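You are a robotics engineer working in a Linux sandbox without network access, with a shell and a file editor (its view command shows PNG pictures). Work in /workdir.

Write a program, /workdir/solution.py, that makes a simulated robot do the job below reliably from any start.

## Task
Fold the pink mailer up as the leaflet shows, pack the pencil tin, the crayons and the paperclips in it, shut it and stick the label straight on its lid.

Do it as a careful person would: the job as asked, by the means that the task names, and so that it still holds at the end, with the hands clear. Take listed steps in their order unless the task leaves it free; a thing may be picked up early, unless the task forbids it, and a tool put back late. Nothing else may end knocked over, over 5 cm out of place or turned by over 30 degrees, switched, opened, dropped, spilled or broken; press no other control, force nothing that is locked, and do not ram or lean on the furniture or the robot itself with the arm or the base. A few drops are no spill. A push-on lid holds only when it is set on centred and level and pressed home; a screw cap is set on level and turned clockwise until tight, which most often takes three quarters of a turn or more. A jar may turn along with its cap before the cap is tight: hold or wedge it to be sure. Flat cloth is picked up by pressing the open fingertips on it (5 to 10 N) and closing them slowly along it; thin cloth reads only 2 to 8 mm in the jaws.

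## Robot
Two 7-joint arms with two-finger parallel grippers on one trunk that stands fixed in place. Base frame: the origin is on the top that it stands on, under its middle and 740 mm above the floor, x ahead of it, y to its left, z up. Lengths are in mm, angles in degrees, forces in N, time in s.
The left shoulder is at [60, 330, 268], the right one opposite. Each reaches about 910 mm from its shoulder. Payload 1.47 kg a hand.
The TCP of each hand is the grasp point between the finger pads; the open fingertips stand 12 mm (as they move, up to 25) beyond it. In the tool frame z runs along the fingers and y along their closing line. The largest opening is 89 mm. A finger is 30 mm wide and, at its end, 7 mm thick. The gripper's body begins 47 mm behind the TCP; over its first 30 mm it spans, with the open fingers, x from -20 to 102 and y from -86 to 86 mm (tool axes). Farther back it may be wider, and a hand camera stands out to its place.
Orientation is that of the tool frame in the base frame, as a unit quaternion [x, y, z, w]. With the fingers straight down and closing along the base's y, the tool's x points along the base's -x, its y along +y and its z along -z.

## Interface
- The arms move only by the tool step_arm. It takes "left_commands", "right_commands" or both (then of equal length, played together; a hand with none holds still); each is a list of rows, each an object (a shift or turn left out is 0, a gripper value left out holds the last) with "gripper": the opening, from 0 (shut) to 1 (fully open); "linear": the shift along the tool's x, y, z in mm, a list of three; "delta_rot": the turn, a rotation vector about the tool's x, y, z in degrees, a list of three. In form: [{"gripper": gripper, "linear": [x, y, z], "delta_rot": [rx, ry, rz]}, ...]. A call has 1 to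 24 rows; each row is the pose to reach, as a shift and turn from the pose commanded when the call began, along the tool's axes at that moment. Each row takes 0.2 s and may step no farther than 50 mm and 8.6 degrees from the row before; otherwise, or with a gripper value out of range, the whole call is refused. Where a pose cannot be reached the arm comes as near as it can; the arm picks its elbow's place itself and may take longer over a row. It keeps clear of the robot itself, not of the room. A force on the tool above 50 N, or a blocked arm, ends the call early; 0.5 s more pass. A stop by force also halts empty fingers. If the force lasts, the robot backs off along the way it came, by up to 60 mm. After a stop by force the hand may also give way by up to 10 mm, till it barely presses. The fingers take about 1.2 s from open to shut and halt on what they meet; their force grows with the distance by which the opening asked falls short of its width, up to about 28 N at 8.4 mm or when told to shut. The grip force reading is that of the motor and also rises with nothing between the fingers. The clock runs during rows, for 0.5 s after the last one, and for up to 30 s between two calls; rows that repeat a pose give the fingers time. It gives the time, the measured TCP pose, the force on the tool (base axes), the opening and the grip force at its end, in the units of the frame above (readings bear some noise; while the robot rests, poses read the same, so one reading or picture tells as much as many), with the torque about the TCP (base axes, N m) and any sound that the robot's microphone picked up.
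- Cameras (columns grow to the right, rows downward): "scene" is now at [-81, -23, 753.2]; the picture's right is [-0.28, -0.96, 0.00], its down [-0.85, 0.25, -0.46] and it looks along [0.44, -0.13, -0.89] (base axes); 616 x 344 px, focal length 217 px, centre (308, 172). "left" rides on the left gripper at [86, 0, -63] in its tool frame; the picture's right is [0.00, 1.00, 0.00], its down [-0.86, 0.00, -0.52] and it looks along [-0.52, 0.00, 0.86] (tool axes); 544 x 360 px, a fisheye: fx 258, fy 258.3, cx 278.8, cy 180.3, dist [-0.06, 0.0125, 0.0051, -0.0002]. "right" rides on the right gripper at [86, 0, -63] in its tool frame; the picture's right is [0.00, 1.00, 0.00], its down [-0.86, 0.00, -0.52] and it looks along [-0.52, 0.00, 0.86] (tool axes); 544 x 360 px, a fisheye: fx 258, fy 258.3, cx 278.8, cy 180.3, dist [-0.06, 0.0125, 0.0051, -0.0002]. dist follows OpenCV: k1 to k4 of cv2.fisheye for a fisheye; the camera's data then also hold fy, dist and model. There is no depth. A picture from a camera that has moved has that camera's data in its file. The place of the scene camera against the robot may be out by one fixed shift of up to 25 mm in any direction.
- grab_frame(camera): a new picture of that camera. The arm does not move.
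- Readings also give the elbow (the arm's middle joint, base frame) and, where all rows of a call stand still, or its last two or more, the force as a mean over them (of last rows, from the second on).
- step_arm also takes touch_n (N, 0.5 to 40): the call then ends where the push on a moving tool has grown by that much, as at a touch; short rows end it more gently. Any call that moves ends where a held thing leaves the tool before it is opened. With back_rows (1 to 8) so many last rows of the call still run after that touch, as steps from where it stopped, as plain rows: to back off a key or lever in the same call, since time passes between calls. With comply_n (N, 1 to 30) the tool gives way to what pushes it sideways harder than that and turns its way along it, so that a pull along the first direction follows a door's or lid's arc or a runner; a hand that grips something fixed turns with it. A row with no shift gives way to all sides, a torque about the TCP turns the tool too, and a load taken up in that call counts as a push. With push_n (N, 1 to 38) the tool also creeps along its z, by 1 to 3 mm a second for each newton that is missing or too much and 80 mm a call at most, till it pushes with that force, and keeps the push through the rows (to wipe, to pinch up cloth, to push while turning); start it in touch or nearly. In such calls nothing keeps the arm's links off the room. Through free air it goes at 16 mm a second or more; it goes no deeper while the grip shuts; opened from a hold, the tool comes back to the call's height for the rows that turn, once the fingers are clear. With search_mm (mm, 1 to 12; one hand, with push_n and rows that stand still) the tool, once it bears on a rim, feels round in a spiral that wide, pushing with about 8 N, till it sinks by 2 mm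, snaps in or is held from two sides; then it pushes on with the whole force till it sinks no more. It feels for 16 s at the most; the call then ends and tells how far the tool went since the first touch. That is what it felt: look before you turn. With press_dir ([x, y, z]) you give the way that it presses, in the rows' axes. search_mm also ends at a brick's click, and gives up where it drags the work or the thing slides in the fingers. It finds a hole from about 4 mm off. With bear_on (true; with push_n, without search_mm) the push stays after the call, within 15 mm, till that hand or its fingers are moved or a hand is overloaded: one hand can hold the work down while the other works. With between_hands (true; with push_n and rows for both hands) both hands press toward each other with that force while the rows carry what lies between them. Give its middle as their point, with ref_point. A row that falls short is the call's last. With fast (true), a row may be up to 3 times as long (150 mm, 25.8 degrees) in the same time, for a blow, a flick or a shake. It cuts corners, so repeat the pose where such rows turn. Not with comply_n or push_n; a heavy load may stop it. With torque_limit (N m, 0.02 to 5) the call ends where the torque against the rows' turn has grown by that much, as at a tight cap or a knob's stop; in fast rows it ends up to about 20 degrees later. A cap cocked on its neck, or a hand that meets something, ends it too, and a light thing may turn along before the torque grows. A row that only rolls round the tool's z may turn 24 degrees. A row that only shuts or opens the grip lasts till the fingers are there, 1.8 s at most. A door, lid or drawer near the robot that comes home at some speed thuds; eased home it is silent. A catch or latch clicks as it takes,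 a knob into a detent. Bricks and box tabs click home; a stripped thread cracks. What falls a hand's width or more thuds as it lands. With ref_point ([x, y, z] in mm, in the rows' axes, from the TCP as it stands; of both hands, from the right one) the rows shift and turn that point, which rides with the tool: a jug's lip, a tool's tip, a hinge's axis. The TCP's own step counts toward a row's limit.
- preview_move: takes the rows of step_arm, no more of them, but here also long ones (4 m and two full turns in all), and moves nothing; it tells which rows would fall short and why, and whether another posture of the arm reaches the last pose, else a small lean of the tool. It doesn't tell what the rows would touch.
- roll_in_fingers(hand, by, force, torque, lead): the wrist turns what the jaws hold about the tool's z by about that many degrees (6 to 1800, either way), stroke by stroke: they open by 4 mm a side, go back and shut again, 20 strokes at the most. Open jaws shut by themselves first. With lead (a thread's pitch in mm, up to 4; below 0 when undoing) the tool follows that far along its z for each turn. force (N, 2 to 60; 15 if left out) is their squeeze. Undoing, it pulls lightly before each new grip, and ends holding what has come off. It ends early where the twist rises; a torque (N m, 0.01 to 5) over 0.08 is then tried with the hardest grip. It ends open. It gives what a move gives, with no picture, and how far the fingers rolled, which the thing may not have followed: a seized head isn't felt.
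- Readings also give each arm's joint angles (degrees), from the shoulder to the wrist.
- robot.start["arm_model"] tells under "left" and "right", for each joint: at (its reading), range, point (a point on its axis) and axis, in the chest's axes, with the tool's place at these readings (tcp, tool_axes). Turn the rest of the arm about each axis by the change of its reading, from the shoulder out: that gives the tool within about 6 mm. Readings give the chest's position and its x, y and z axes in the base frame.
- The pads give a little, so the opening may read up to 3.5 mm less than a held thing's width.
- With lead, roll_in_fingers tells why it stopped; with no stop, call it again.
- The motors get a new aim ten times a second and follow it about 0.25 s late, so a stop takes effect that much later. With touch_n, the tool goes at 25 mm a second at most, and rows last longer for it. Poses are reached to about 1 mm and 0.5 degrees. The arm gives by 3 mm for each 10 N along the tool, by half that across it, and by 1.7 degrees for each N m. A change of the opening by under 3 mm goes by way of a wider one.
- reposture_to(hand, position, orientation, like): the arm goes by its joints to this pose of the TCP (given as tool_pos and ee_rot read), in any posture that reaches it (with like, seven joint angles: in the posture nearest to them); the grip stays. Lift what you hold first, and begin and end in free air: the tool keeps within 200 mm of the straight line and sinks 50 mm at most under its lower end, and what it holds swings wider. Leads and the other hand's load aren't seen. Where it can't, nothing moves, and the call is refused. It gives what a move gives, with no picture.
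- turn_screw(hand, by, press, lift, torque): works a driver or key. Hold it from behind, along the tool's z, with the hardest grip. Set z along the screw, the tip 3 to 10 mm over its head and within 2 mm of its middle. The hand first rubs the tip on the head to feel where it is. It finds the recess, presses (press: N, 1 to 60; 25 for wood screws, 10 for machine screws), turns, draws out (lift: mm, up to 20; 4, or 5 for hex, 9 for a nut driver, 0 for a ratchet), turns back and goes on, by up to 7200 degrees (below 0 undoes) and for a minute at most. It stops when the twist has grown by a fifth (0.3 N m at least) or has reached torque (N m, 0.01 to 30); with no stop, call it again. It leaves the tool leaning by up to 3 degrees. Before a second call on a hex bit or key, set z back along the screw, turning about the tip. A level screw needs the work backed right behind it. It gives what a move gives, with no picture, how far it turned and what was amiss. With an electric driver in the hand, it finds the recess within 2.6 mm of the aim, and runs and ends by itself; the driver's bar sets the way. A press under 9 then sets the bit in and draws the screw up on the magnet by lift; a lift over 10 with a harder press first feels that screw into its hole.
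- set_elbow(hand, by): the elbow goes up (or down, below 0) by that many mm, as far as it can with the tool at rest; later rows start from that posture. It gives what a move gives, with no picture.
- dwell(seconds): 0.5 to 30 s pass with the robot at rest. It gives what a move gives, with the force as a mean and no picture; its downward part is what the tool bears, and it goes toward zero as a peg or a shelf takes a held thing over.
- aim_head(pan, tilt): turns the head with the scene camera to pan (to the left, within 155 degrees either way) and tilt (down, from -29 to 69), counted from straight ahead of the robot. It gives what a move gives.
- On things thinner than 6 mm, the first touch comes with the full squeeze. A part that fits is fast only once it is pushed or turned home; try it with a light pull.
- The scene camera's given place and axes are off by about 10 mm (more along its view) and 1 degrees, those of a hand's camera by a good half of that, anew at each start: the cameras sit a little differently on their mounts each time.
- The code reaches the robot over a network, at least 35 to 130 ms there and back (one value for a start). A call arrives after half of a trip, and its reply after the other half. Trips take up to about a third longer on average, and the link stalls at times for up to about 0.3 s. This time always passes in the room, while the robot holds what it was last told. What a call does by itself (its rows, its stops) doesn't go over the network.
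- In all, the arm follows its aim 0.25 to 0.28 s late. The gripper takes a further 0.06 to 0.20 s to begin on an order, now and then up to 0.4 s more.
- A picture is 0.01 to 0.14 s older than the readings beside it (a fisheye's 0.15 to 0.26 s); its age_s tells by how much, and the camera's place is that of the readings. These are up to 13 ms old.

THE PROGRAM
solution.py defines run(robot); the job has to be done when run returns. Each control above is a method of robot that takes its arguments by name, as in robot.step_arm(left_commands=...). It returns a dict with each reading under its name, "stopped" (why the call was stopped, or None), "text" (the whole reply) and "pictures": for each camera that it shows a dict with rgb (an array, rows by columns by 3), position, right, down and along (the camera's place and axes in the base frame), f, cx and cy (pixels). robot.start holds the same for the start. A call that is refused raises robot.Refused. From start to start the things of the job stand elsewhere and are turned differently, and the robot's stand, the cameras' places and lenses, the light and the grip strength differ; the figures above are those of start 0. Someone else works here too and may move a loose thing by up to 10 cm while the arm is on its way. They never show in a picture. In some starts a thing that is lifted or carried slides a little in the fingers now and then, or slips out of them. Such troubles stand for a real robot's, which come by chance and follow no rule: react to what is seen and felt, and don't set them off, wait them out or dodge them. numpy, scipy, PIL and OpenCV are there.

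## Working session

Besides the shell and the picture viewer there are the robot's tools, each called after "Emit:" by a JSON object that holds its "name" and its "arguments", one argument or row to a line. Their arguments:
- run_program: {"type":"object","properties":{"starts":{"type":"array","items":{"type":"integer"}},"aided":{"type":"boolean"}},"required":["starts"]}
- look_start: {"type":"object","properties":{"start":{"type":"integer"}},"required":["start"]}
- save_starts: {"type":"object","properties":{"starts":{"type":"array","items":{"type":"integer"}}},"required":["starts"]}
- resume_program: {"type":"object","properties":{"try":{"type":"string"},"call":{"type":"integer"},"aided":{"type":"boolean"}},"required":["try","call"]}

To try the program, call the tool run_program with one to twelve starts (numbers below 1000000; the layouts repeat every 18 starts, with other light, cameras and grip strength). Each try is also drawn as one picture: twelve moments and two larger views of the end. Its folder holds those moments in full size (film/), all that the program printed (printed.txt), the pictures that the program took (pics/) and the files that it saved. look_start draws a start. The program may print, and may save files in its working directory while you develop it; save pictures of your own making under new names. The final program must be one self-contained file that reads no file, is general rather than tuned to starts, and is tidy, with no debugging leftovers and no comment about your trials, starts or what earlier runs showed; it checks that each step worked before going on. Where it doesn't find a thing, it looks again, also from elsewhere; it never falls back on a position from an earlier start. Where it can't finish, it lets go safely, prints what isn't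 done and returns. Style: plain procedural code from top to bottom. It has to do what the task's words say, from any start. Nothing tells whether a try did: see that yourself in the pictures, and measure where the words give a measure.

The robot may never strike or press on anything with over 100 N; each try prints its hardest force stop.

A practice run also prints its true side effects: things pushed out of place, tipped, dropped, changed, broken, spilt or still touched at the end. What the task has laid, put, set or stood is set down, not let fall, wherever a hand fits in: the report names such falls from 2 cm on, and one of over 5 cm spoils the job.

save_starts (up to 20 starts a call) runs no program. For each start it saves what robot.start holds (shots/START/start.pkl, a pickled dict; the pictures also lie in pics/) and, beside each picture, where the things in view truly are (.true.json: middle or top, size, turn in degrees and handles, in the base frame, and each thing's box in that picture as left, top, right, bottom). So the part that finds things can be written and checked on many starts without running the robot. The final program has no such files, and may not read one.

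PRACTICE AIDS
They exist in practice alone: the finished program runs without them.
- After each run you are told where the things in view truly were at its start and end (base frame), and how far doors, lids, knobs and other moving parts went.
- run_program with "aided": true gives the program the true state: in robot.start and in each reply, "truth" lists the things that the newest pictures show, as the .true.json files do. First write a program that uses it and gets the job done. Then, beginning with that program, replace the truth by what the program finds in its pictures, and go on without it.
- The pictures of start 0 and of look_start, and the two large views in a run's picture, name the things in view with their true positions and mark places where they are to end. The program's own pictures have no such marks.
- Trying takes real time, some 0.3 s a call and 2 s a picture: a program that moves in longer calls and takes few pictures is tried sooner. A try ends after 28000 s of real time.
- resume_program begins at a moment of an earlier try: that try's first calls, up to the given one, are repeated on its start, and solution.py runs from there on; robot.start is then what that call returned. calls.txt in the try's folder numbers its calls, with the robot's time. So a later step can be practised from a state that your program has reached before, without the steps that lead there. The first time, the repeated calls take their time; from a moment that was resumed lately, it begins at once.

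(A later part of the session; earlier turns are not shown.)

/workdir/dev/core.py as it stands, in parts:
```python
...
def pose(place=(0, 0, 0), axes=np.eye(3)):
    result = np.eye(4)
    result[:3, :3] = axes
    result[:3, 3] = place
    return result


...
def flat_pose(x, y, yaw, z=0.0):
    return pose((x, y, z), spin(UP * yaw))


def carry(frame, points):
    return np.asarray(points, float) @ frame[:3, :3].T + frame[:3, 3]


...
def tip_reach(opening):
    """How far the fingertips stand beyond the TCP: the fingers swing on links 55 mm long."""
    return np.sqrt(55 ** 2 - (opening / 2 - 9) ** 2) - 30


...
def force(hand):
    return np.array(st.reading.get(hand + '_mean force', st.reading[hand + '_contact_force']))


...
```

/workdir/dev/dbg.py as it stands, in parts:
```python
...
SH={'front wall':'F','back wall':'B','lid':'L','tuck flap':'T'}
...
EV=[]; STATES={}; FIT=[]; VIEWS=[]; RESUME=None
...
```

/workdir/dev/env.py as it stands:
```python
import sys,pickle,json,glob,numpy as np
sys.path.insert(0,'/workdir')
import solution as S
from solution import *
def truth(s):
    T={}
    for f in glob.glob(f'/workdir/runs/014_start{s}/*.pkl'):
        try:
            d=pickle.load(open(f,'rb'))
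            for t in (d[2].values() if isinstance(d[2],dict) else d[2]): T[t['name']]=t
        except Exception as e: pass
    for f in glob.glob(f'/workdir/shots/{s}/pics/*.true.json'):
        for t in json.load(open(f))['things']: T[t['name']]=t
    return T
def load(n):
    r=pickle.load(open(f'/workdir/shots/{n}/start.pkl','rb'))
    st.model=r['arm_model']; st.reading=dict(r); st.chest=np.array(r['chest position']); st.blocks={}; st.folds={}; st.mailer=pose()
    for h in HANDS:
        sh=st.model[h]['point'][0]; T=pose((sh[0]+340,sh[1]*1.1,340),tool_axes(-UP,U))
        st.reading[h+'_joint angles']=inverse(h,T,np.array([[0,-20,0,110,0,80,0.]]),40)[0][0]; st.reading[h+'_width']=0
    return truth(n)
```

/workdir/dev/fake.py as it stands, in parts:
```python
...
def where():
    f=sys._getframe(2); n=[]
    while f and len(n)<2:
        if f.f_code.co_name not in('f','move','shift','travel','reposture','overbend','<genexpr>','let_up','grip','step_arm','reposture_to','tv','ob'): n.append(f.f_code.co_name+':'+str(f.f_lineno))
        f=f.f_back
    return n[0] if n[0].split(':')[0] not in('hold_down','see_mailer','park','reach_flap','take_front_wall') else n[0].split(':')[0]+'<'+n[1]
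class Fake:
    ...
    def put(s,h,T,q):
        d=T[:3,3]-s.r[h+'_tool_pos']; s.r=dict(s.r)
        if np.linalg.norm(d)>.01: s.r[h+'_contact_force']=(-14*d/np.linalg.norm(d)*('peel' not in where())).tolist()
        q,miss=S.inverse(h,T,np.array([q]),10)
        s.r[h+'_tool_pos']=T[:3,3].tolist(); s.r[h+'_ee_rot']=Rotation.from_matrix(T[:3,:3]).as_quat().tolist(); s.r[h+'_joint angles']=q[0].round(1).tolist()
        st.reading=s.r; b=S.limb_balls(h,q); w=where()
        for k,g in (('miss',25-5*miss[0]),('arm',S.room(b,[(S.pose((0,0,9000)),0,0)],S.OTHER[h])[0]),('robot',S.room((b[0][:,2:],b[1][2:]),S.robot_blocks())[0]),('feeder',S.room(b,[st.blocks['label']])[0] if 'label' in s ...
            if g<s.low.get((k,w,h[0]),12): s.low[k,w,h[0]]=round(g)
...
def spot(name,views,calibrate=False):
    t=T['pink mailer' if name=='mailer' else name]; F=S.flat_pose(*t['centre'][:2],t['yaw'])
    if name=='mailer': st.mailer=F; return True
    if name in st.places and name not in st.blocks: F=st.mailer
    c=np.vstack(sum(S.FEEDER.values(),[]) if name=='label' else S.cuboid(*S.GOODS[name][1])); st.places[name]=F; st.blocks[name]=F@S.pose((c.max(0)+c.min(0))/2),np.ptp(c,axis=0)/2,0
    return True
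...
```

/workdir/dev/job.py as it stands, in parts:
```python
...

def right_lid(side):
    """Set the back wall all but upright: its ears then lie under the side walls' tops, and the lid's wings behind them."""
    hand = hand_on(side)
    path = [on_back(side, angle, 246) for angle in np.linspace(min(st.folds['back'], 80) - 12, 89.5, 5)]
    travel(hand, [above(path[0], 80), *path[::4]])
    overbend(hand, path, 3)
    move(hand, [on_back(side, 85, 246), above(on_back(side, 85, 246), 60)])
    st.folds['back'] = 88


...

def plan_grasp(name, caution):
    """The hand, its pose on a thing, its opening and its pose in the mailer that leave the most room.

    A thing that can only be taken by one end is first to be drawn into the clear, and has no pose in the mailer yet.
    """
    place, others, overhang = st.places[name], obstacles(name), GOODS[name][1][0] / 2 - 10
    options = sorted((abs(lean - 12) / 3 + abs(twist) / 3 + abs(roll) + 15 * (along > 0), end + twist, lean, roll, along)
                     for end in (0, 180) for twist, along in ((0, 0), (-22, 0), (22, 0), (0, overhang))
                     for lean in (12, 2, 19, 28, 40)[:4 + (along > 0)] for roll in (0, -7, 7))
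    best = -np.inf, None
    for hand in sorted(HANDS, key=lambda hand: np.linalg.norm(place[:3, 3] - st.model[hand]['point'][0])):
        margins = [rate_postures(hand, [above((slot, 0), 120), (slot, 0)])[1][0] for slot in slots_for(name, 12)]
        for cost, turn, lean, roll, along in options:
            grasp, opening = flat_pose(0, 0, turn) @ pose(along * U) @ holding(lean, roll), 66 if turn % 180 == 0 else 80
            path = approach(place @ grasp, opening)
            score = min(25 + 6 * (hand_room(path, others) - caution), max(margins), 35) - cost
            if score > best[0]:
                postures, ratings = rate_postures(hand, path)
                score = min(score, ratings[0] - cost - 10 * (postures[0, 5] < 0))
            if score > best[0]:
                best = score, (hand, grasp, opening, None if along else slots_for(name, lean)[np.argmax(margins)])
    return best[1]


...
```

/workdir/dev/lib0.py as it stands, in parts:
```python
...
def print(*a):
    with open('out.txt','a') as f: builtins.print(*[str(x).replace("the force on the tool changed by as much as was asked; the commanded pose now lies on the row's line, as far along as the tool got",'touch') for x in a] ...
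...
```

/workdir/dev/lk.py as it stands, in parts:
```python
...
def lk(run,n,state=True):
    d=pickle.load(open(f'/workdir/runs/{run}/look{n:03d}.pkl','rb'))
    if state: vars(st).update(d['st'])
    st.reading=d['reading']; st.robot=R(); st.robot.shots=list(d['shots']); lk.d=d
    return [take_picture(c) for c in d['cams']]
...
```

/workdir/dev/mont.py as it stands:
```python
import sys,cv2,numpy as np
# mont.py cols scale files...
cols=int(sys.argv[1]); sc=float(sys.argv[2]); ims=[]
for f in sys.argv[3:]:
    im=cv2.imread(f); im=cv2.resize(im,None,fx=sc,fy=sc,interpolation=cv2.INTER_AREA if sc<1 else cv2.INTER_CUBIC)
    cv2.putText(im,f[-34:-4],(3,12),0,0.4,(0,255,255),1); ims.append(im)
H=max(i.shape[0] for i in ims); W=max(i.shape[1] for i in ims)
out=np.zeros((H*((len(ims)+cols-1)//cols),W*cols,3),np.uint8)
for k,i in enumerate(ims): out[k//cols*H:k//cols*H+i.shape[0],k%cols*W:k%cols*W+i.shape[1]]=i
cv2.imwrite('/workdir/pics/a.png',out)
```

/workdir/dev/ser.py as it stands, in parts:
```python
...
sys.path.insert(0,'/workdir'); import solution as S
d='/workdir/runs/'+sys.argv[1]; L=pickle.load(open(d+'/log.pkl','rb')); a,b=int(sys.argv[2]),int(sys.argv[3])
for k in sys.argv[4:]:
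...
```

```bash
cd /workdir && echo 7; python dev/lg.py 061_start7 207 246; echo 14; python dev/lg.py 061_start14 212 232
```

```text
7
207 step 394 R tip[-65.8,101.4,308.8] w64 F[0.1,-0.1,0.0]    
208 repo 396 R tip[-142.9,29.6,403.5] w64 F[-0.6,-0.6,0.3]    
209 repo 399 R tip[-251.2,-14.0,143.4] w64 F[0.0,0.7,-0.3]    
210 step 400 R tip[-251.8,-14.9,81.9] w64 F[0.8,0.1,-0.1]  -o42  
211 step 404 R tip[-80.4,-12.9,62.5] w63 F[-1.9,0.1,2.1]  -i38 -o90 -fe90  
212 step 406 R tip[-83.1,-12.7,38.7] w59 F[-4.4,-0.5,4.1]  -i34 stopped in row 6 (right hand): the held  
213 step 407 R tip[-82.2,-13.0,37.1] w56 F[-1.8,-0.2,2.5]    
214 step 409 R tip[-90.3,-12.2,23.6] w41 F[-1.8,0.0,3.1]  -i50 stopped in row 4 (right hand): the held  
215 step 410 R tip[-89.8,-12.0,23.4] w41 F[-1.3,-0.4,1.8]    
216 step 412 R tip[-97.1,-11.9,18.1] w27 F[-2.8,1.4,8.1]  -i65 -be90  
217 step 413 R tip[-101.1,-12.5,18.3] w21 F[0.0,1.1,8.6]  -i89  
218 step 415 R tip[-105.3,-12.9,18.0] w9 F[-5.5,1.6,10.9]  -i110  
219 step 418 R tip[-104.3,-12.0,9.0] w12 F[-1.7,0.0,1.3]  -i99  
220 step 420 R tip[-103.1,-13.1,6.6] w14 F[-5.8,4.0,13.8] push_n -i96  click, click
221 step 422 R tip[-104.2,-11.6,20.1] w18 F[-0.2,-0.1,-0.2]  -i93  
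222 step 423 R tip[-105.6,-11.8,19.9] w10 F[-1.6,-0.3,0.1]    
223 step 425 L tip[43.5,-63.0,46.3] w40 F[0.5,0.2,0.2]    
224 step 426 L tip[44.2,-63.6,72.2] w40 F[-0.6,-0.6,-0.6]    
225 step 427 L tip[43.6,-62.9,156.1] w40 F[0.8,-0.0,-0.3]    
226 step 428 L tip[43.8,-62.8,159.9] w64 F[-0.1,-0.2,-0.1]    
227 repo 431 L tip[251.3,-12.9,143.3] w64 F[-0.6,-0.1,0.7]    
228 step 433 L tip[251.9,-14.3,82.5] w64 F[0.4,0.7,-0.4]    
229 step 437 L tip[79.9,-12.7,62.8] w62 F[0.8,-0.3,1.0]  +i86 +t18 +o90 +fe90  
230 step 439 L tip[82.4,-11.6,36.6] w55 F[2.7,0.1,3.3]  +i116 +t16  
231 step 440 L tip[89.5,-11.5,23.5] w42 F[2.5,-1.6,3.0]  +i133 stopped in row 4 (left hand): the held t 
232 step 441 L tip[88.9,-12.5,23.5] w42 F[1.8,0.4,0.2]    
233 step 443 L tip[97.7,-13.6,15.6] w26 F[0.8,0.0,4.1]  +t32 +be90  
234 step 444 L tip[102.0,-13.0,13.6] w16 F[-3.8,0.2,3.7]  +i127 +t45 stopped in row 4 (left hand): the held t 
235 step 446 L tip[103.7,-12.5,13.5] w14 F[2.1,-0.4,0.1]  +i124 +t51  
236 step 447 L tip[105.0,-12.8,13.7] w9 F[4.5,-0.3,0.7]  +i122 +t58  
237 step 450 L tip[104.1,-12.9,11.2] w12 F[4.3,0.1,4.7]  +t55  
238 step 451 L tip[104.0,-13.3,10.0] w13 F[6.0,1.2,9.7] push_n  stopped in row 3 (left hand): the held t 
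239 step 454 L tip[103.8,-13.3,7.8] w12 F[2.8,2.7,14.4] push_n +i108 +t69  
240 step 456 L tip[103.6,-14.0,7.6] w13 F[4.6,8.5,28.7] push_n   
241 step 462 L tip[81.0,-11.8,48.0] w60 F[1.5,0.4,-0.7]  +i83 +t41 +o88  
242 step 463 L tip[80.4,-13.1,59.6] w62 F[1.6,0.1,-0.8]  +i76 +t39  
243 step 464 L tip[80.9,-12.7,85.2] w62 F[0.4,0.4,-1.2]    
244 step 465 L tip[80.2,-14.0,190.0] w62 F[-0.3,-0.9,-0.3]  L0  
245 step 467 L tip[79.5,-13.8,186.2] w0 F[0.1,0.3,-0.1]    
246 repo 470 L tip[175.4,-84.9,239.6] w0 F[-0.9,0.2,0.4]  +fe87 +be88  
14
212 step 400 L tip[62.0,101.5,309.8] w64 F[-0.2,-0.1,0.2]    
213 repo 402 L tip[141.1,23.6,421.1] w64 F[0.2,0.0,0.5]    
214 repo 404 L tip[250.8,-13.3,143.4] w64 F[-0.3,0.4,-0.1]    
215 step 406 L tip[251.5,-14.3,83.2] w64 F[-0.4,0.1,-0.4]  +o40  
216 step 410 L tip[80.9,-13.3,63.0] w62 F[-0.1,-0.6,1.4]  +i86 +fe90 +o90  
217 step 412 L tip[82.0,-12.4,35.5] w56 F[-0.1,-0.0,0.4]  +i116  
218 step 413 L tip[88.8,-11.4,23.0] w42 F[-0.2,-0.2,1.3]  +i131  
219 step 415 L tip[96.9,-12.0,16.1] w26 F[-0.7,0.7,3.6]    
220 step 417 L tip[103.8,-11.8,12.6] w13 F[-1.9,-0.3,-0.1]  +i124  
221 step 418 L tip[104.3,-11.9,12.4] w9 F[0.7,0.2,0.1]  +i121  
222 step 421 L tip[103.9,-11.6,9.9] w12 F[-1.1,-0.4,2.8]    
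223 step 424 L tip[103.1,-12.3,8.2] w13 F[2.5,3.4,13.4] push_n +i108  
224 step 426 L tip[102.5,-12.6,7.7] w13 F[7.3,7.4,27.0] push_n   
225 step 432 L tip[81.2,-10.4,38.9] w62 F[1.4,0.0,-3.8]  +i95 +o85 F91  
226 step 433 L tip[82.2,-12.9,52.6] w63 F[4.1,0.7,-5.6]  +i107 +o83  
227 step 434 L tip[79.0,-14.3,65.8] w62 F[1.6,1.4,0.3]  +i74 +o88 stopped in row 3 (left hand): the held t 
228 step 436 L tip[81.5,-11.1,91.4] w62 F[0.9,-0.2,0.6]  +o86  
229 step 437 L tip[80.8,-12.1,196.6] w62 F[0.6,-0.2,-0.6]  +i73  
230 step 439 L tip[79.5,-11.7,192.7] w0 F[-0.1,-0.2,-0.1]    
231 repo 440 L tip[175.1,-84.8,239.7] w0 F[0.1,0.4,-0.3]  +fe87  
232 dwel 441     
```

```bash
cd /workdir && cat > dev/rolls.py <<'E'
"""python dev/rolls.py run... : compact trace of each roll_side"""
import sys,pickle,numpy as np
sys.path.insert(0,'/workdir'); import solution as S
from scipy.spatial.transform import Rotation as R
for run in sys.argv[1:]:
    d='/workdir/runs/'+run; L=pickle.load(open(d+'/log.pkl','rb')); EV,ST=pickle.load(open(d+'/ev.pkl','rb'))
    a=[e['n'] for e in EV if e['tag'].startswith('right_lid')]
    if not a: continue
    b=[e['n'] for e in EV if e['tag'].startswith('plan_grasp')]; b=b[0] if b else a[0]+45
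    print(run)
    for n,name,kw,r in L:
        if not a[0]<=n<=b or name!='step_arm': continue
        h='left' if 'left_commands' in kw else 'right'
        e=[e for e in EV if e['n']<=n][-1]; M=e['mailer']
        if e['err']: M=M@S.flat_pose(*e['err'])
        T=S.pose(r[h+'_tool_pos'],R.from_quat(r[h+'_ee_rot']).as_matrix()); w=r[h+'_width']; tip=S.carry(np.linalg.inv(M)@T,(0,0,S.tip_reach(min(w,89))))
        if tip[2]>25 or abs(tip[0])<85: continue
        s='+' if tip[0]>0 else '-'
        tr={S.SH[t['name'].replace('pink mailer ','')]:t['now'] for t in r.get('truth',[]) if t['name'].replace('pink mailer ','') in S.SH}
        F=M[:3,:3].T@r.get(h+'_mean force',r[h+'_contact_force'])
        print(' ',n,'%.1f %.1f w%.1f'%(tip[0],tip[2],w),F.round().astype(int).tolist(),' '.join(f'{k}{tr[k]:.0f}' for k in (s+'o',s+'t',s+'i',s+'fe',s+'be','F','B') if k in tr),'P'*('push_n' in kw),r.get('heard',''))
E
python dev/rolls.py 061_start3 061_start5 061_start8 061_start7 061_start14; ls runs/061_start7/pics | wc -l; ls runs/061_start7/pics | tail -5
```

```text
061_start3
  217 -88.2 22.7 w42.4 [-1, -1, 3] -o90 -i48 -fe90 -be93 F90 B89  
  218 -96.0 14.7 w28.0 [0, 0, 2] -o89 -i67 -fe90 -be90 F90 B89  
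  219 -102.1 15.0 w16.4 [0, 0, 5] -o90 -i101 -fe90 -be90 F90 B89  
  220 -104.3 14.6 w9.6 [-3, 1, 6] -o90 -i108 -fe90 -be90 F90 B89  
  221 -103.0 9.1 w12.3 [-2, 0, 1] -o90 -i100 -fe90 -be90 F90 B89  
  222 -102.2 6.5 w13.3 [-6, 4, 14] -o90 -i95 -fe90 -be90 F90 B89 P click, click
  223 -104.1 20.5 w18.3 [0, 0, 0] -o90 -i93 -fe90 -be90 F90 B89  
  224 -104.7 20.4 w9.6 [-1, 0, 1] -o90 -i94 -fe90 -be90 F90 B89  
  233 90.0 23.7 w42.7 [0, 0, 2] +o90 +t99 +i48 +fe90 +be90 F90  
  234 97.3 17.9 w27.7 [-1, 3, 11] +o89 +t98 +i65 +fe90 +be90 F90  
  235 102.8 17.6 w19.3 [-2, 4, 15] +o89 +t78 +i93 +fe90 +be90 F90  
  236 105.8 16.7 w9.7 [2, 1, 12] +o90 +t73 +i107 +fe90 +be90 F90  
  237 104.6 8.8 w12.4 [1, 0, 0] +o90 +t79 +i100 +fe90 +be90 F90  
  238 104.1 6.2 w12.8 [3, 5, 14] +o90 +t89 +i90 +fe90 +be90 F90 P click, click
  239 103.4 23.0 w18.7 [0, 0, 0] +o90 +t89 +i90 +fe90 +be90 F90  
  240 104.4 22.9 w9.6 [1, 0, 0] +o90 +t89 +i91 +fe90 +be90 F90  
  241 -104.5 20.4 w30.4 [-1, 0, 0] -o90 -i93 -fe90 -be90 F90  
061_start5
  213 87.6 24.8 w42.0 [2, 0, 3] +o90 +i48 +fe90 +be90 F90 B90  
  214 95.5 16.4 w28.0 [-1, 0, 5] +o89 +i65 +fe90 +be90 F90 B90  
  215 100.3 16.6 w18.7 [-2, 0, 7] +o89 +i95 +fe90 +be90 F90 B90  
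  216 103.8 16.6 w9.5 [3, 1, 9] +o90 +i109 +fe90 +be90 F90 B90  
  217 102.7 8.3 w12.4 [1, 0, 1] +o90 +i100 +fe90 +be90 F90 B90  
  218 101.4 6.6 w13.1 [5, 5, 14] +o90 +i97 +fe90 +be90 F90 B90 P click, click
  219 104.0 19.4 w19.1 [0, 0, 0] +o90 +i96 +fe90 +be90 F90 B90  
  220 104.6 19.6 w9.5 [1, 0, 0] +o90 +i96 +fe90 +be90 F90 B90  
  229 -89.2 23.8 w42.8 [-4, -1, 5] -o90 -t99 -i47 -fe90 -be90 F90  
  230 -89.1 23.8 w42.8 [0, 0, 0] -o90 -t99 -i47 -fe90 -be90 F90  
  231 -97.7 16.5 w27.9 [1, 2, 9] -o89 -t98 -i65 -fe90 -be90 F90  
  232 -102.1 16.4 w20.3 [4, 2, 11] -o89 -t79 -i91 -fe90 -be90 F90  
  233 -104.9 16.0 w9.3 [-2, 2, 12] -o90 -t72 -i108 -fe90 -be90 F90  
  234 -104.7 9.0 w12.6 [0, 0, 0] -o90 -t79 -i100 -fe90 -be90 F90  
  235 -104.0 6.1 w12.9 [-2, 4, 15] -o90 -t91 -i89 -fe90 -be90 F90 P click, click
  236 -104.7 23.6 w18.9 [0, 0, 0] -o90 -t91 -i89 -fe90 -be90 F90  
  237 -105.0 23.7 w9.7 [-1, 0, 0] -o90 -t90 -i90 -fe90 -be90 F90  
  238 104.8 19.9 w30.2 [0, 0, 0] +o90 +i95 +fe90 +be90 F90  
061_start8
  252 88.2 23.1 w42.4 [-1, 0, 2] +o90 +t99 +i48 +fe90 +be94 F90 B90  
  253 94.6 17.9 w28.0 [0, 2, 8] +o90 +t98 +i64 +fe90 +be91 F90 B90  
  254 99.8 18.0 w19.7 [-2, 1, 10] +o89 +t78 +i92 +fe90 +be90 F90 B90  
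  255 103.3 16.7 w9.1 [3, 1, 11] +o90 +t74 +i106 +fe90 +be90 F90  
  256 103.0 9.5 w11.5 [0, 0, 0] +o90 +t81 +i99 +fe90 +be90 F90 B90  click, click
  267 -90.2 23.6 w42.7 [1, -1, 1] -o90 -t99 -i49 -fe90 -be90 F90  
  268 -97.7 16.4 w27.3 [3, 0, 4] -o89 -t96 -i67 -fe90 -be90 F90  
  269 -103.3 16.6 w15.4 [3, 2, 9] -o90 -t71 -i104 -fe90 -be90 F90  
  270 -104.7 15.1 w8.8 [0, 0, 4] -o90 -t70 -i110 -fe90 -be90 F90  
  271 -104.6 8.2 w12.4 [0, 0, 0] -o90 -t78 -i102 -fe90 -be90 F90  
  272 -103.9 6.3 w12.4 [-1, 5, 14] -o90 -t90 -i89 -fe90 -be90 F90 P click, click
  273 -106.0 22.9 w18.4 [0, 0, 0] -o90 -t90 -i89 -fe90 -be90 F90  
  274 -105.6 22.9 w9.7 [1, 0, 0] -o90 -t90 -i90 -fe90 -be90 F90  
  280 -95.0 24.1 w9.7 [0, 0, 0] -o90 -t90 -i90 -fe90 -be90 F90 B90  
  281 -95.2 23.8 w29.9 [0, 0, 0] -o90 -t89 -i90 -fe90 -be90 F90 B90  
061_start7
  214 -88.4 23.6 w40.9 [-2, 0, 3] -o90 -i50 -fe90 -be92 F90 B90  
  215 -87.8 23.4 w41.4 [-1, 0, 2] -o90 -i49 -fe90 -be92 F90 B90  
  216 -95.1 18.1 w27.3 [-3, 1, 8] -o89 -i65 -fe90 -be90 F90 B90  
  217 -99.2 18.3 w21.0 [0, 1, 9] -o89 -i89 -fe90 -be90 F90 B90  
  218 -103.3 18.0 w9.2 [-6, 2, 11] -o90 -i110 -fe90 -be90 F90 B90  
  219 -102.3 9.0 w12.2 [-2, 0, 1] -o90 -i99 -fe90 -be90 F90 B90  
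  220 -101.1 6.6 w13.5 [-6, 4, 14] -o90 -i96 -fe90 -be90 F90 B90 P click, click
  221 -103.0 20.1 w18.3 [0, 0, 0] -o90 -i93 -fe90 -be90 F90 B90  
  222 -104.4 19.9 w9.5 [-2, 0, 0] -o90 -i94 -fe90 -be90 F90 B90  
  231 90.7 23.5 w41.7 [3, -2, 3] +o90 +t15 +i133 +fe90 +be90 F90 B90  
  232 90.1 23.5 w42.0 [2, 0, 0] +o90 +t15 +i133 +fe90 +be90 F90 B90  
  233 98.8 15.6 w25.7 [1, 0, 4] +o90 +t32 +i132 +fe90 +be90 F90  
  234 103.1 13.6 w16.2 [-4, 0, 4] +o90 +t45 +i127 +fe90 +be90 F90  
  235 104.8 13.5 w13.7 [2, 0, 0] +o90 +t51 +i124 +fe90 +be90 F90  
  236 106.2 13.7 w9.3 [4, 0, 1] +o90 +t58 +i122 +fe90 +be90 F90  
  237 105.2 11.2 w12.0 [4, 0, 5] +o90 +t55 +i122 +fe90 +be90 F90  
  238 105.2 10.0 w12.8 [6, 1, 10] +o90 +t55 +i122 +fe90 +be90 F90 P 
  239 105.0 7.8 w12.5 [3, 3, 14] +o90 +t69 +i108 +fe90 +be90 F90 P 
  240 104.8 7.6 w12.8 [5, 9, 29] +o90 +t70 +i108 +fe90 +be90 F90 P 
061_start14
  218 89.0 23.0 w42.3 [0, 0, 1] +o89 +i131 +fe90 +be90 F90 B89  
  219 97.1 16.1 w25.5 [-1, 1, 4] +o90 +i132 +fe90 +be90 F90 B89  
  220 104.0 12.6 w12.7 [-2, 0, 0] +o90 +i124 +fe90 +be90 F90 B89  
  221 104.5 12.4 w9.2 [1, 0, 0] +o90 +i121 +fe90 +be90 F90 B89  
  222 104.1 9.9 w12.3 [-1, 0, 3] +o90 +i122 +fe90 +be90 F90 B89  
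  223 103.3 8.2 w12.8 [3, 3, 13] +o90 +i108 +fe90 +be90 F90 B89 P 
  224 102.7 7.7 w13.2 [7, 7, 27] +o90 +i107 +fe90 +be90 F90 B89 P 
  246 85.7 24.1 w42.4 [2, 0, 3] +o88 +t49 +i101 +fe90 +be90 F89 B90  
  247 86.2 23.1 w41.3 [0, 0, 1] +o89 +t49 +i102 +fe90 +be90 F89 B90  
  248 94.9 13.8 w24.5 [-1, 0, 1] +o90 +t55 +i113 +fe90 +be90 F89 B90  
  249 100.7 12.6 w12.6 [-1, 0, 0] +o90 +t56 +i121 +fe90 +be90 F89 B90  
  250 101.0 12.3 w9.2 [-1, -1, 0] +o90 +t58 +i121 +fe90 +be90 F89 B90  
  251 100.4 10.9 w12.2 [0, -1, 3] +o90 +t59 +i119 +fe90 +be90 F89 B90  
  252 98.9 7.9 w12.2 [2, 2, 13] +o90 +t69 +i109 +fe90 +be90 F90 B90 P 
  253 98.2 7.7 w13.0 [8, 7, 27] +o90 +t69 +i108 +fe90 +be90 F90 B90 P 
94
370_left.png
371_scene.json
371_scene.png
372_right.json
372_right.png
```

```bash
cd /workdir && python dev/lg.py 061_start1 118 129 j; python - <<'E'
import pickle
L=pickle.load(open('/workdir/runs/061_start5/log.pkl','rb'))
last=None
for n,name,kw,r in L:
    for t in r.get('truth',[]):
        if t['name']=='paperclips':
            c=[round(x) for x in t['centre']]
            if c!=last: print(n,r['time'],c); last=c
            ln=n
print('last seen',ln)
for n,name,kw,r in L:
    if 252<=n<=272 and name!='grab_frame': print(n,name,r['time'],r['right_tool_pos'],r['right_width'],r['right_contact_force'],r.get('heard',''))
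E
```

```text
118 repo 231 L tip[177.6,-79.2,339.1] w0 F[0.1,0.1,0.4] [14,-3,3,100,20,88,76]    
119 repo 233 L tip[245.1,-247.1,402.1] w0 F[-0.5,1.1,0.5] [24,-18,-9,128,-56,22,124]  +be-38  
120 repo 236 L tip[168.5,146.1,233.0] w0 F[0.5,0.1,0.2] [35,-33,-22,157,-130,-44,168]    
121 repo 237 L tip[168.7,146.0,133.2] w0 F[-0.1,-0.4,0.2] [66,-26,-66,172,-112,-26,125]    
122 step 239 L tip[119.7,146.8,21.7] w0 F[-0.1,0.0,-0.1] [103,-86,-124,166,-136,32,108]  -t2  
123 step 243 L tip[68.0,39.7,27.7] w0 F[0.8,-0.6,0.1] [137,-74,-102,129,-52,50,26]  +be165 B82  
124 dwel 248     
125 step 251 L tip[159.7,36.3,106.3] w0 F[-0.5,-0.2,0.0] [108,-73,-88,144,-44,55,28]  +be96  
126 step 253 L tip[153.5,-113.4,37.6] w0 F[3.1,-1.1,1.8] [124,-54,-107,132,-58,32,64]  +fe-14  
127 step 256 L tip[70.0,-34.4,33.6] w0 F[0.5,0.3,-0.2] [140,-47,-111,136,-63,23,84]  +fe-1  
128 dwel 261     
129 step 264 L tip[136.3,-24.1,114.0] w0 F[0.2,-0.7,0.2] [110,-49,-84,146,-51,36,72]    
1 1.3 [324, -381, 8]
53 97.5 [739, -182, -732]
last seen 306
253 step_arm 481.0 [433.4, -306.7, 262.3] 65.6 [0.7, -0.5, 0.0] 
254 reposture_to 484.8 [325.3, -456.3, 137.5] 65.6 [0.7, 0.6, -0.1] 
255 step_arm 485.6 [325.3, -456.2, 137.3] 65.6 [-1.0, 0.0, -0.4] 
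256 dwell 486.7 [325.3, -456.2, 137.4] 65.6 [-0.4, 0.6, 0.4] 
259 step_arm 489.2 [322.3, -472.4, 59.4] 65.6 [-0.4, -0.3, 0.8] 
260 step_arm 491.0 [322.8, -478.8, 29.5] 65.6 [0.2, 0.5, -0.6] 
261 step_arm 493.0 [322.8, -478.8, 29.7] 47.9 [1.0, 0.3, 0.3] 
262 step_arm 494.8 [325.6, -455.4, 137.9] 47.9 [-0.5, 0.0, -0.4] 
263 reposture_to 496.9 [385.5, -284.5, 223.8] 47.9 [1.1, 0.3, -1.5] 
264 reposture_to 499.0 [357.2, -89.6, 157.0] 47.9 [-0.3, 0.2, 0.2] 
265 step_arm 500.0 [355.8, -92.0, 121.2] 47.9 [0.9, -0.1, -1.0] 
266 step_arm 504.5 [356.7, -91.2, 32.6] 47.9 [-1.1, 0.3, 0.8] 
267 step_arm 505.9 [356.9, -91.3, 32.6] 59.2 [0.1, 0.6, 0.0] 
268 step_arm 507.1 [355.8, -91.2, 57.5] 59.2 [-0.8, -0.7, 0.5] 
269 step_arm 508.5 [355.3, -89.2, 184.1] 59.2 [-1.2, -0.8, 0.6] 
270 dwell 509.7 [355.3, -89.2, 183.9] 59.2 [0.9, 0.0, -0.5] 
272 step_arm 511.6 [355.2, -89.2, 183.8] 66.2 [-0.1, 0.0, -0.2] 
```

```bash
cd /workdir && ./o +1 5 170 | head -14; python - <<'E'
import pickle
L=pickle.load(open('/workdir/runs/061_start5/log.pkl','rb'))
for n,name,kw,r in L:
    c=[[round(x) for x in t['centre']] for t in r.get('truth',[]) if t['name']=='paperclips']
    if (n<=38 or 50<n<55) and name!='grab_frame' and n>20: print(n,name[:4],r['time'],r['right_tool_pos'],r['right_contact_force'],c,r.get('heard',''))
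E
ls runs/061_start5/pics | head -40 | tr '\n' ' '
```

```text
22:10
runs/061_start5
#9 13s spot maile ok q0.94 d(1,-1,-0.1)  
#29 47s spot maile ok q0.96 d(-1,1,0.1)  
#29 47s spot crayo ok q0.92 e(0,1,0) d(-1,1,0.1)  
#29 47s spot paper ok q0.99 e(1,-0,0) d(-1,1,0.1)  
#29 47s spot penci ok q0.98 e(-1,0,0) d(-1,1,0.1)  
#29 47s spot label ok q0.64 e(1,2,1) d(-1,1,0.1)  
#29 47s choose_workplace -1 380,-145,90 d(-1,1,0.1)  
#37 66s spot maile ok q0.94 d(-1,-0,0.0)  L[2,1,29]
#45 78s feel_edge right bite6 z1.1 d(-1,-0,0.0)  L[2,1,29] R[-1,-13,-0]
#47 83s prise right ok d(-1,0,0.0) F21 L[2,2,29]
#51 91s raise_front_wall -1 d(-2,1,-0.4) F89 R[-0,1,4]
  #53 EXTRA {'heard': 'thud'}
21 dwel 34.8 [299.8, -81.1, 269.8] [-0.4, -0.2, 0.8] [[324, -381, 8]] 
23 repo 38.1 [299.8, -81.0, 270.4] [-0.4, -1.1, -0.7] [[324, -381, 8]] 
24 dwel 39.2 [299.8, -81.0, 270.3] [0.2, -0.1, 0.0] [[324, -381, 8]] 
26 repo 42.6 [300.3, -81.1, 269.9] [-0.5, -0.2, -0.2] [[324, -381, 8]] 
27 dwel 43.6 [300.2, -81.1, 269.9] [0.2, -0.1, -0.4] [[324, -381, 8]] 
29 repo 47.0 [398.4, -365.9, 340.2] [0.1, -0.4, -0.3] [[324, -381, 8]] 
30 repo 56.6 [398.4, -365.7, 340.0] [-0.4, -0.4, -0.5] [[324, -381, 8]] 
31 step 58.0 [398.4, -365.7, 340.0] [-0.3, 1.0, 0.8] [[324, -381, 8]] 
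32 step 60.2 [398.4, -365.6, 340.1] [0.0, 0.5, 0.5] [[324, -381, 8]] 
33 step 62.2 [398.2, -365.5, 340.4] [0.0, 0.3, -0.9] [[324, -381, 8]] 
34 repo 65.1 [347.1, -199.2, 125.6] [0.7, -0.3, -0.1] [[324, -381, 8]] 
35 dwel 66.1 [347.1, -199.1, 125.9] [-0.2, 0.6, -0.6] [[324, -381, 8]] 
38 step 68.2 [347.7, -198.7, 22.5] [-1.0, 0.0, 0.1] [[324, -381, 8]] 
51 step 91.1 [304.8, -184.6, 71.5] [-1.1, -0.2, 4.8] [[324, -381, 8]] 
52 repo 94.1 [304.7, -184.6, 71.5] [0.3, 0.0, 4.4] [[324, -381, 8]] 
53 step 97.5 [443.0, -175.3, 71.4] [-2.9, -0.8, 7.0] [[739, -182, -732]] thud
54 repo 100.9 [443.1, -175.2, 71.4] [-2.5, -0.9, 7.1] [[739, -182, -732]] 
000_left.json 000_left.png 000_right.json 000_right.png 000_scene.json 000_scene.png 009_scene.json 009_scene.png 010_left.json 010_left.png 011_right.json 011_right.png 015_left.json 015_left.png 018_left.json 018_left.png 022_left.json 022_left.png 027_right.json 027_right.png 031_right.json 031_right.png 034_right.json 034_right.png 045_right.json 045_right.png 046_scene.json 046_scene.png 102_left.json 102_left.png 103_scene.json 103_scene.png 104_right.json 104_right.png 114_left.json 114_left.png 115_scene.json 115_scene.png 116_right.json 116_right.png 
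```

View /workdir/runs/061_start5/film.png

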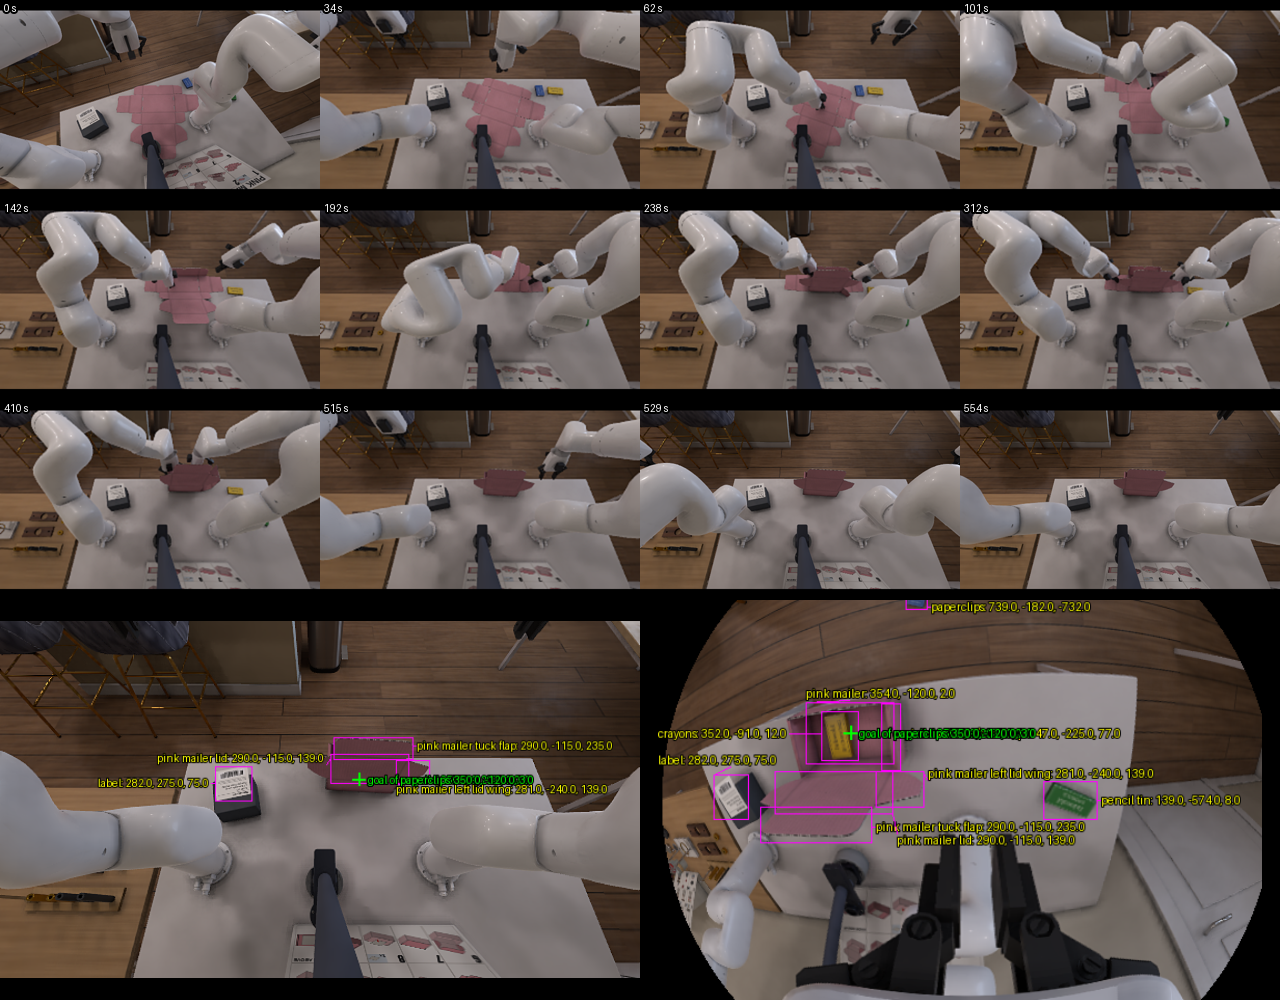

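```bash
cd /workdir && python dev/lg.py 061_start1 160 162 j; grep -n -B2 -A2 "limit at" runs/061_start8/out.txt | cut -c1-150; grep -E "choose_w|posture|REFUSED|see_mailer.*!|stick_label|pack " runs/061_start8/out.txt runs/061_start3/out.txt -h | cut -c1-140; python - <<'E'
import sys; sys.path.insert(0,'/workdir/dev')
from env import *
for n in range(18):
    T=truth(n)
    print(n,' '.join(f"{k[:3]}({T[k]['centre'][0]:.0f},{T[k]['centre'][1]:.0f},{T[k]['yaw']:.0f})" for k in ('pink mailer','pencil tin','crayons','paperclips','label') if k in T))
E
```

```text
160 step 333 L tip[158.8,-117.4,39.1] w0 F[4.9,-5.1,5.6] [75,21,-54,134,70,39,-23]  +fe-11 F45  
161 step 335 L tip[161.6,-88.2,55.3] w0 F[0.8,-0.0,-0.2] [81,9,-55,142,66,29,-19]  +fe-2 stopped in row 6 (left hand): the force  
162 step 337 R tip[-177.3,27.5,3.2] w0 F[1.0,3.4,26.0] [-1,9,-1,147,48,42,-54] push_n comply_n   
20-#134 258s see_mailer 1 q0.74 <b82> d(2,-0,0.2)  R[0.0,0.1,29.0]
21-#141 277s overbend left d(2,-0,0.2) +be154 L[0.3,-0.6,0.5] R[0.3,-0.2,29.3]
22:  #144 STOP stopped in row 8 (left hand): the force on the tool passed its limit at 62 N (the readings are from after the stop); the commanded
23-#146 291s overbend left d(-2,27,8.4) F68 +fe-6 +be97 R[-0.7,2.1,30.9]
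24-#152 297s see_mailer 1 q0.82 <b80> d(1,0,0.3) F79 R[-0.2,2.0,30.9]
#29 47s choose_workplace -1 348,-115,95 d(1,0,0.1)  
  #156 REFUSED reposture_to it found no way there; nothing moved [147.  31. 150.] [ 70. -42.  25. 175. 128.   4. -19.]
  #301 REFUSED reposture_to it found no way there; nothing moved [ 573. -280.  392.] [-43. -34.  40. 139. -66.  -0.  59.]
  #303 REFUSED reposture_to it found no way there; nothing moved [ 569. -252.  464.] [-20. -30.  27. 131. -43.  20.  70.]
  #305 REFUSED reposture_to it found no way there; nothing moved [310. -89. 159.] [ 36.  -7.   1. 136.  13.  67.  33.]
  #307 REFUSED reposture_to it found no way there; nothing moved [ 552. -344.  680.] [-28. -33.  19. 117. -38.  10. 104.]
  #310 REFUSED reposture_to it found no way there; nothing moved [ 472. -443.  857.] [-33. -28.  14.  90. -41.  28. 106.]
#320 622s pack crayo at[32.  5. 12.] yaw-90 tilt0 d(2,1,-0.1)  
#338 652s pack paper at[-31.   4.  11.] yaw-90 tilt0 d(1,1,-0.0)  
#358 687s pack penci at[ 13. -10.  28.] yaw180 tilt0 d(1,-2,-0.5)  
#515 964s stick_label  at[15.  2. 76.] yaw1 tilt2 d(2,1,0.2)  
#29 47s choose_workplace 1 379,160,90 d(1,-0,-0.0)  
  #283 REFUSED reposture_to it found no way there; nothing moved [ 257. -105.  323.] [   8.   -1.   66.  103.  -17.   79. -106.]
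#294 544s pack crayo at[31.  8. 12.] yaw90 tilt0 d(-0,-1,0.2)  
  #307 REFUSED reposture_to it found no way there; nothing moved [356.  89. 158.] [121. -31. -79. 132. -24.  65.  61.]
#315 580s pack paper at[-32.   1.  11.] yaw90 tilt0 d(-1,-1,0.1)  
#336 614s pack penci at[-11. -10.  28.] yaw1 tilt1 d(-2,-4,0.8)  
#492 894s stick_label  at[11. -0. 76.] yaw-0 tilt2 d(1,0,0.1)  
0 pin(274,-97,91) pen(30,-553,-59) cra(338,-481,-88) pap(189,-430,61) lab(266,286,62)
1 pin(244,-110,92) pen(252,-567,101) cra(196,-428,-13) pap(354,-405,-129) lab(89,185,112)
2 pin(222,-81,50) pen(71,-530,173) cra(251,-451,-173) pap(204,-609,130) lab(300,310,116)
3 pin(314,82,85) pen(-3,-163,-160) cra(171,-269,-67) pap(343,-298,-35) lab(97,487,99)
4 pin(289,190,61) pen(89,-86,82) cra(286,-124,153) pap(244,-292,-160) lab(146,538,68)
5 pin(254,-134,70) pen(139,-574,62) cra(322,-484,84) pap(324,-381,1) lab(282,275,103)
6 pin(263,188,101) pen(33,-186,92) cra(182,-149,87) pap(282,-192,26) lab(106,563,121)
7 pin(249,146,114) pen(62,-194,-100) cra(336,-204,-23) pap(225,-166,109) lab(155,480,77)
8 pin(240,-167,98) pen(-11,-448,106) cra(152,-464,21) pap(228,-592,-58) lab(-1,157,86)
9 pin(282,83,78) pen(202,-346,119) cra(340,-223,-81) pap(69,-139,-79) lab(287,498,128)
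10 pin(242,184,70) pen(25,-145,83) cra(354,-111,179) pap(309,-245,-60) lab(207,564,82)
11 pin(267,105,61) pen(42,-183,-131) cra(154,-229,85) pap(270,-219,124) lab(138,472,54)
12 pin(243,150,61) pen(34,-206,162) cra(194,-182,3) pap(346,-170,34) lab(126,480,76)
13 pin(278,188,75) pen(94,-230,175) cra(279,-212,172) pap(333,-126,-100) lab(48,537,59)
14 pin(277,-150,108) pen(93,-507,59) cra(209,-488,-61) pap(311,-505,16) lab(94,139,76)
15 pin(113,-151,-93) pen(323,153,153) cra(169,237,-62) pap(69,216,121) lab(289,-464,-87)
16 pin(246,-178,75) pen(188,-563,171) cra(101,-664,150) pap(313,-427,-11) lab(23,141,54)
17 pin(282,176,97) pen(300,-136,-1) cra(2,-213,77) pap(222,-237,-174) lab(163,598,79)
```

```bash
cd /workdir && ls runs | grep start15; ls runs/*_start15/ | head -30; python dev/mont.py 2 1 shots/15/pics/000_scene.png shots/15/pics/000_left.png shots/15/pics/000_right.png; python - <<'E'
import sys; sys.path.insert(0,'/workdir/dev')
from env import *
T=truth(15)
for k,t in T.items():
    if 'pink mailer ' not in k: print(k,t)
E
```

```text
003_start15
004_start15
runs/003_start15/:
pics

runs/004_start15/:
calls.txt
film
film.png
pics
printed.txt
solution.py
pink mailer {'name': 'pink mailer', 'centre': [113.0, -151.0, 2.0], 'size': [216.0, 128.0, 3.0], 'yaw': -93.0, 'tilt': 0, 'foot_top_z': [0.0, 3.0], 'box': [112, -96, 229, -58]}
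pencil tin {'name': 'pencil tin', 'centre': [323.0, 153.0, 8.0], 'size': [125.0, 50.0, 16.0], 'yaw': 153.0, 'tilt': 0, 'foot_top_z': [0.0, 16.0], 'box': [333, -48, 449, 71]}
crayons {'name': 'crayons', 'centre': [169.0, 237.0, 9.0], 'size': [95.0, 48.0, 17.0], 'yaw': -62.0, 'tilt': 0, 'foot_top_z': [0.0, 17.0], 'box': [404, -80, 484, -23]}
paperclips {'name': 'paperclips', 'centre': [69.0, 216.0, 8.0], 'size': [75.0, 48.0, 16.0], 'yaw': 121.0, 'tilt': 0, 'foot_top_z': [0.0, 16.0]}
label {'name': 'label', 'centre': [289.0, -464.0, 75.0], 'size': [100.0, 100.0, 0.0], 'yaw': -87.0, 'tilt': 0, 'foot_top_z': [74.0, 76.0]}
leaflet {'name': 'leaflet', 'centre': [549.0, -125.0, 133.0], 'size': [420.0, 193.0, 265.0], 'yaw': -91.0, 'tilt': 0, 'foot_top_z': [0.0, 265.0], 'box': [2, 100, 371, 376]}
label feeder {'name': 'label feeder', 'centre': [322.0, -463.0, 38.0], 'size': [120.0, 118.0, 75.0], 'yaw': -87.0, 'tilt': 0, 'foot_top_z': [0.0, 75.0], 'box': [7, 8, 65, 102]}
```

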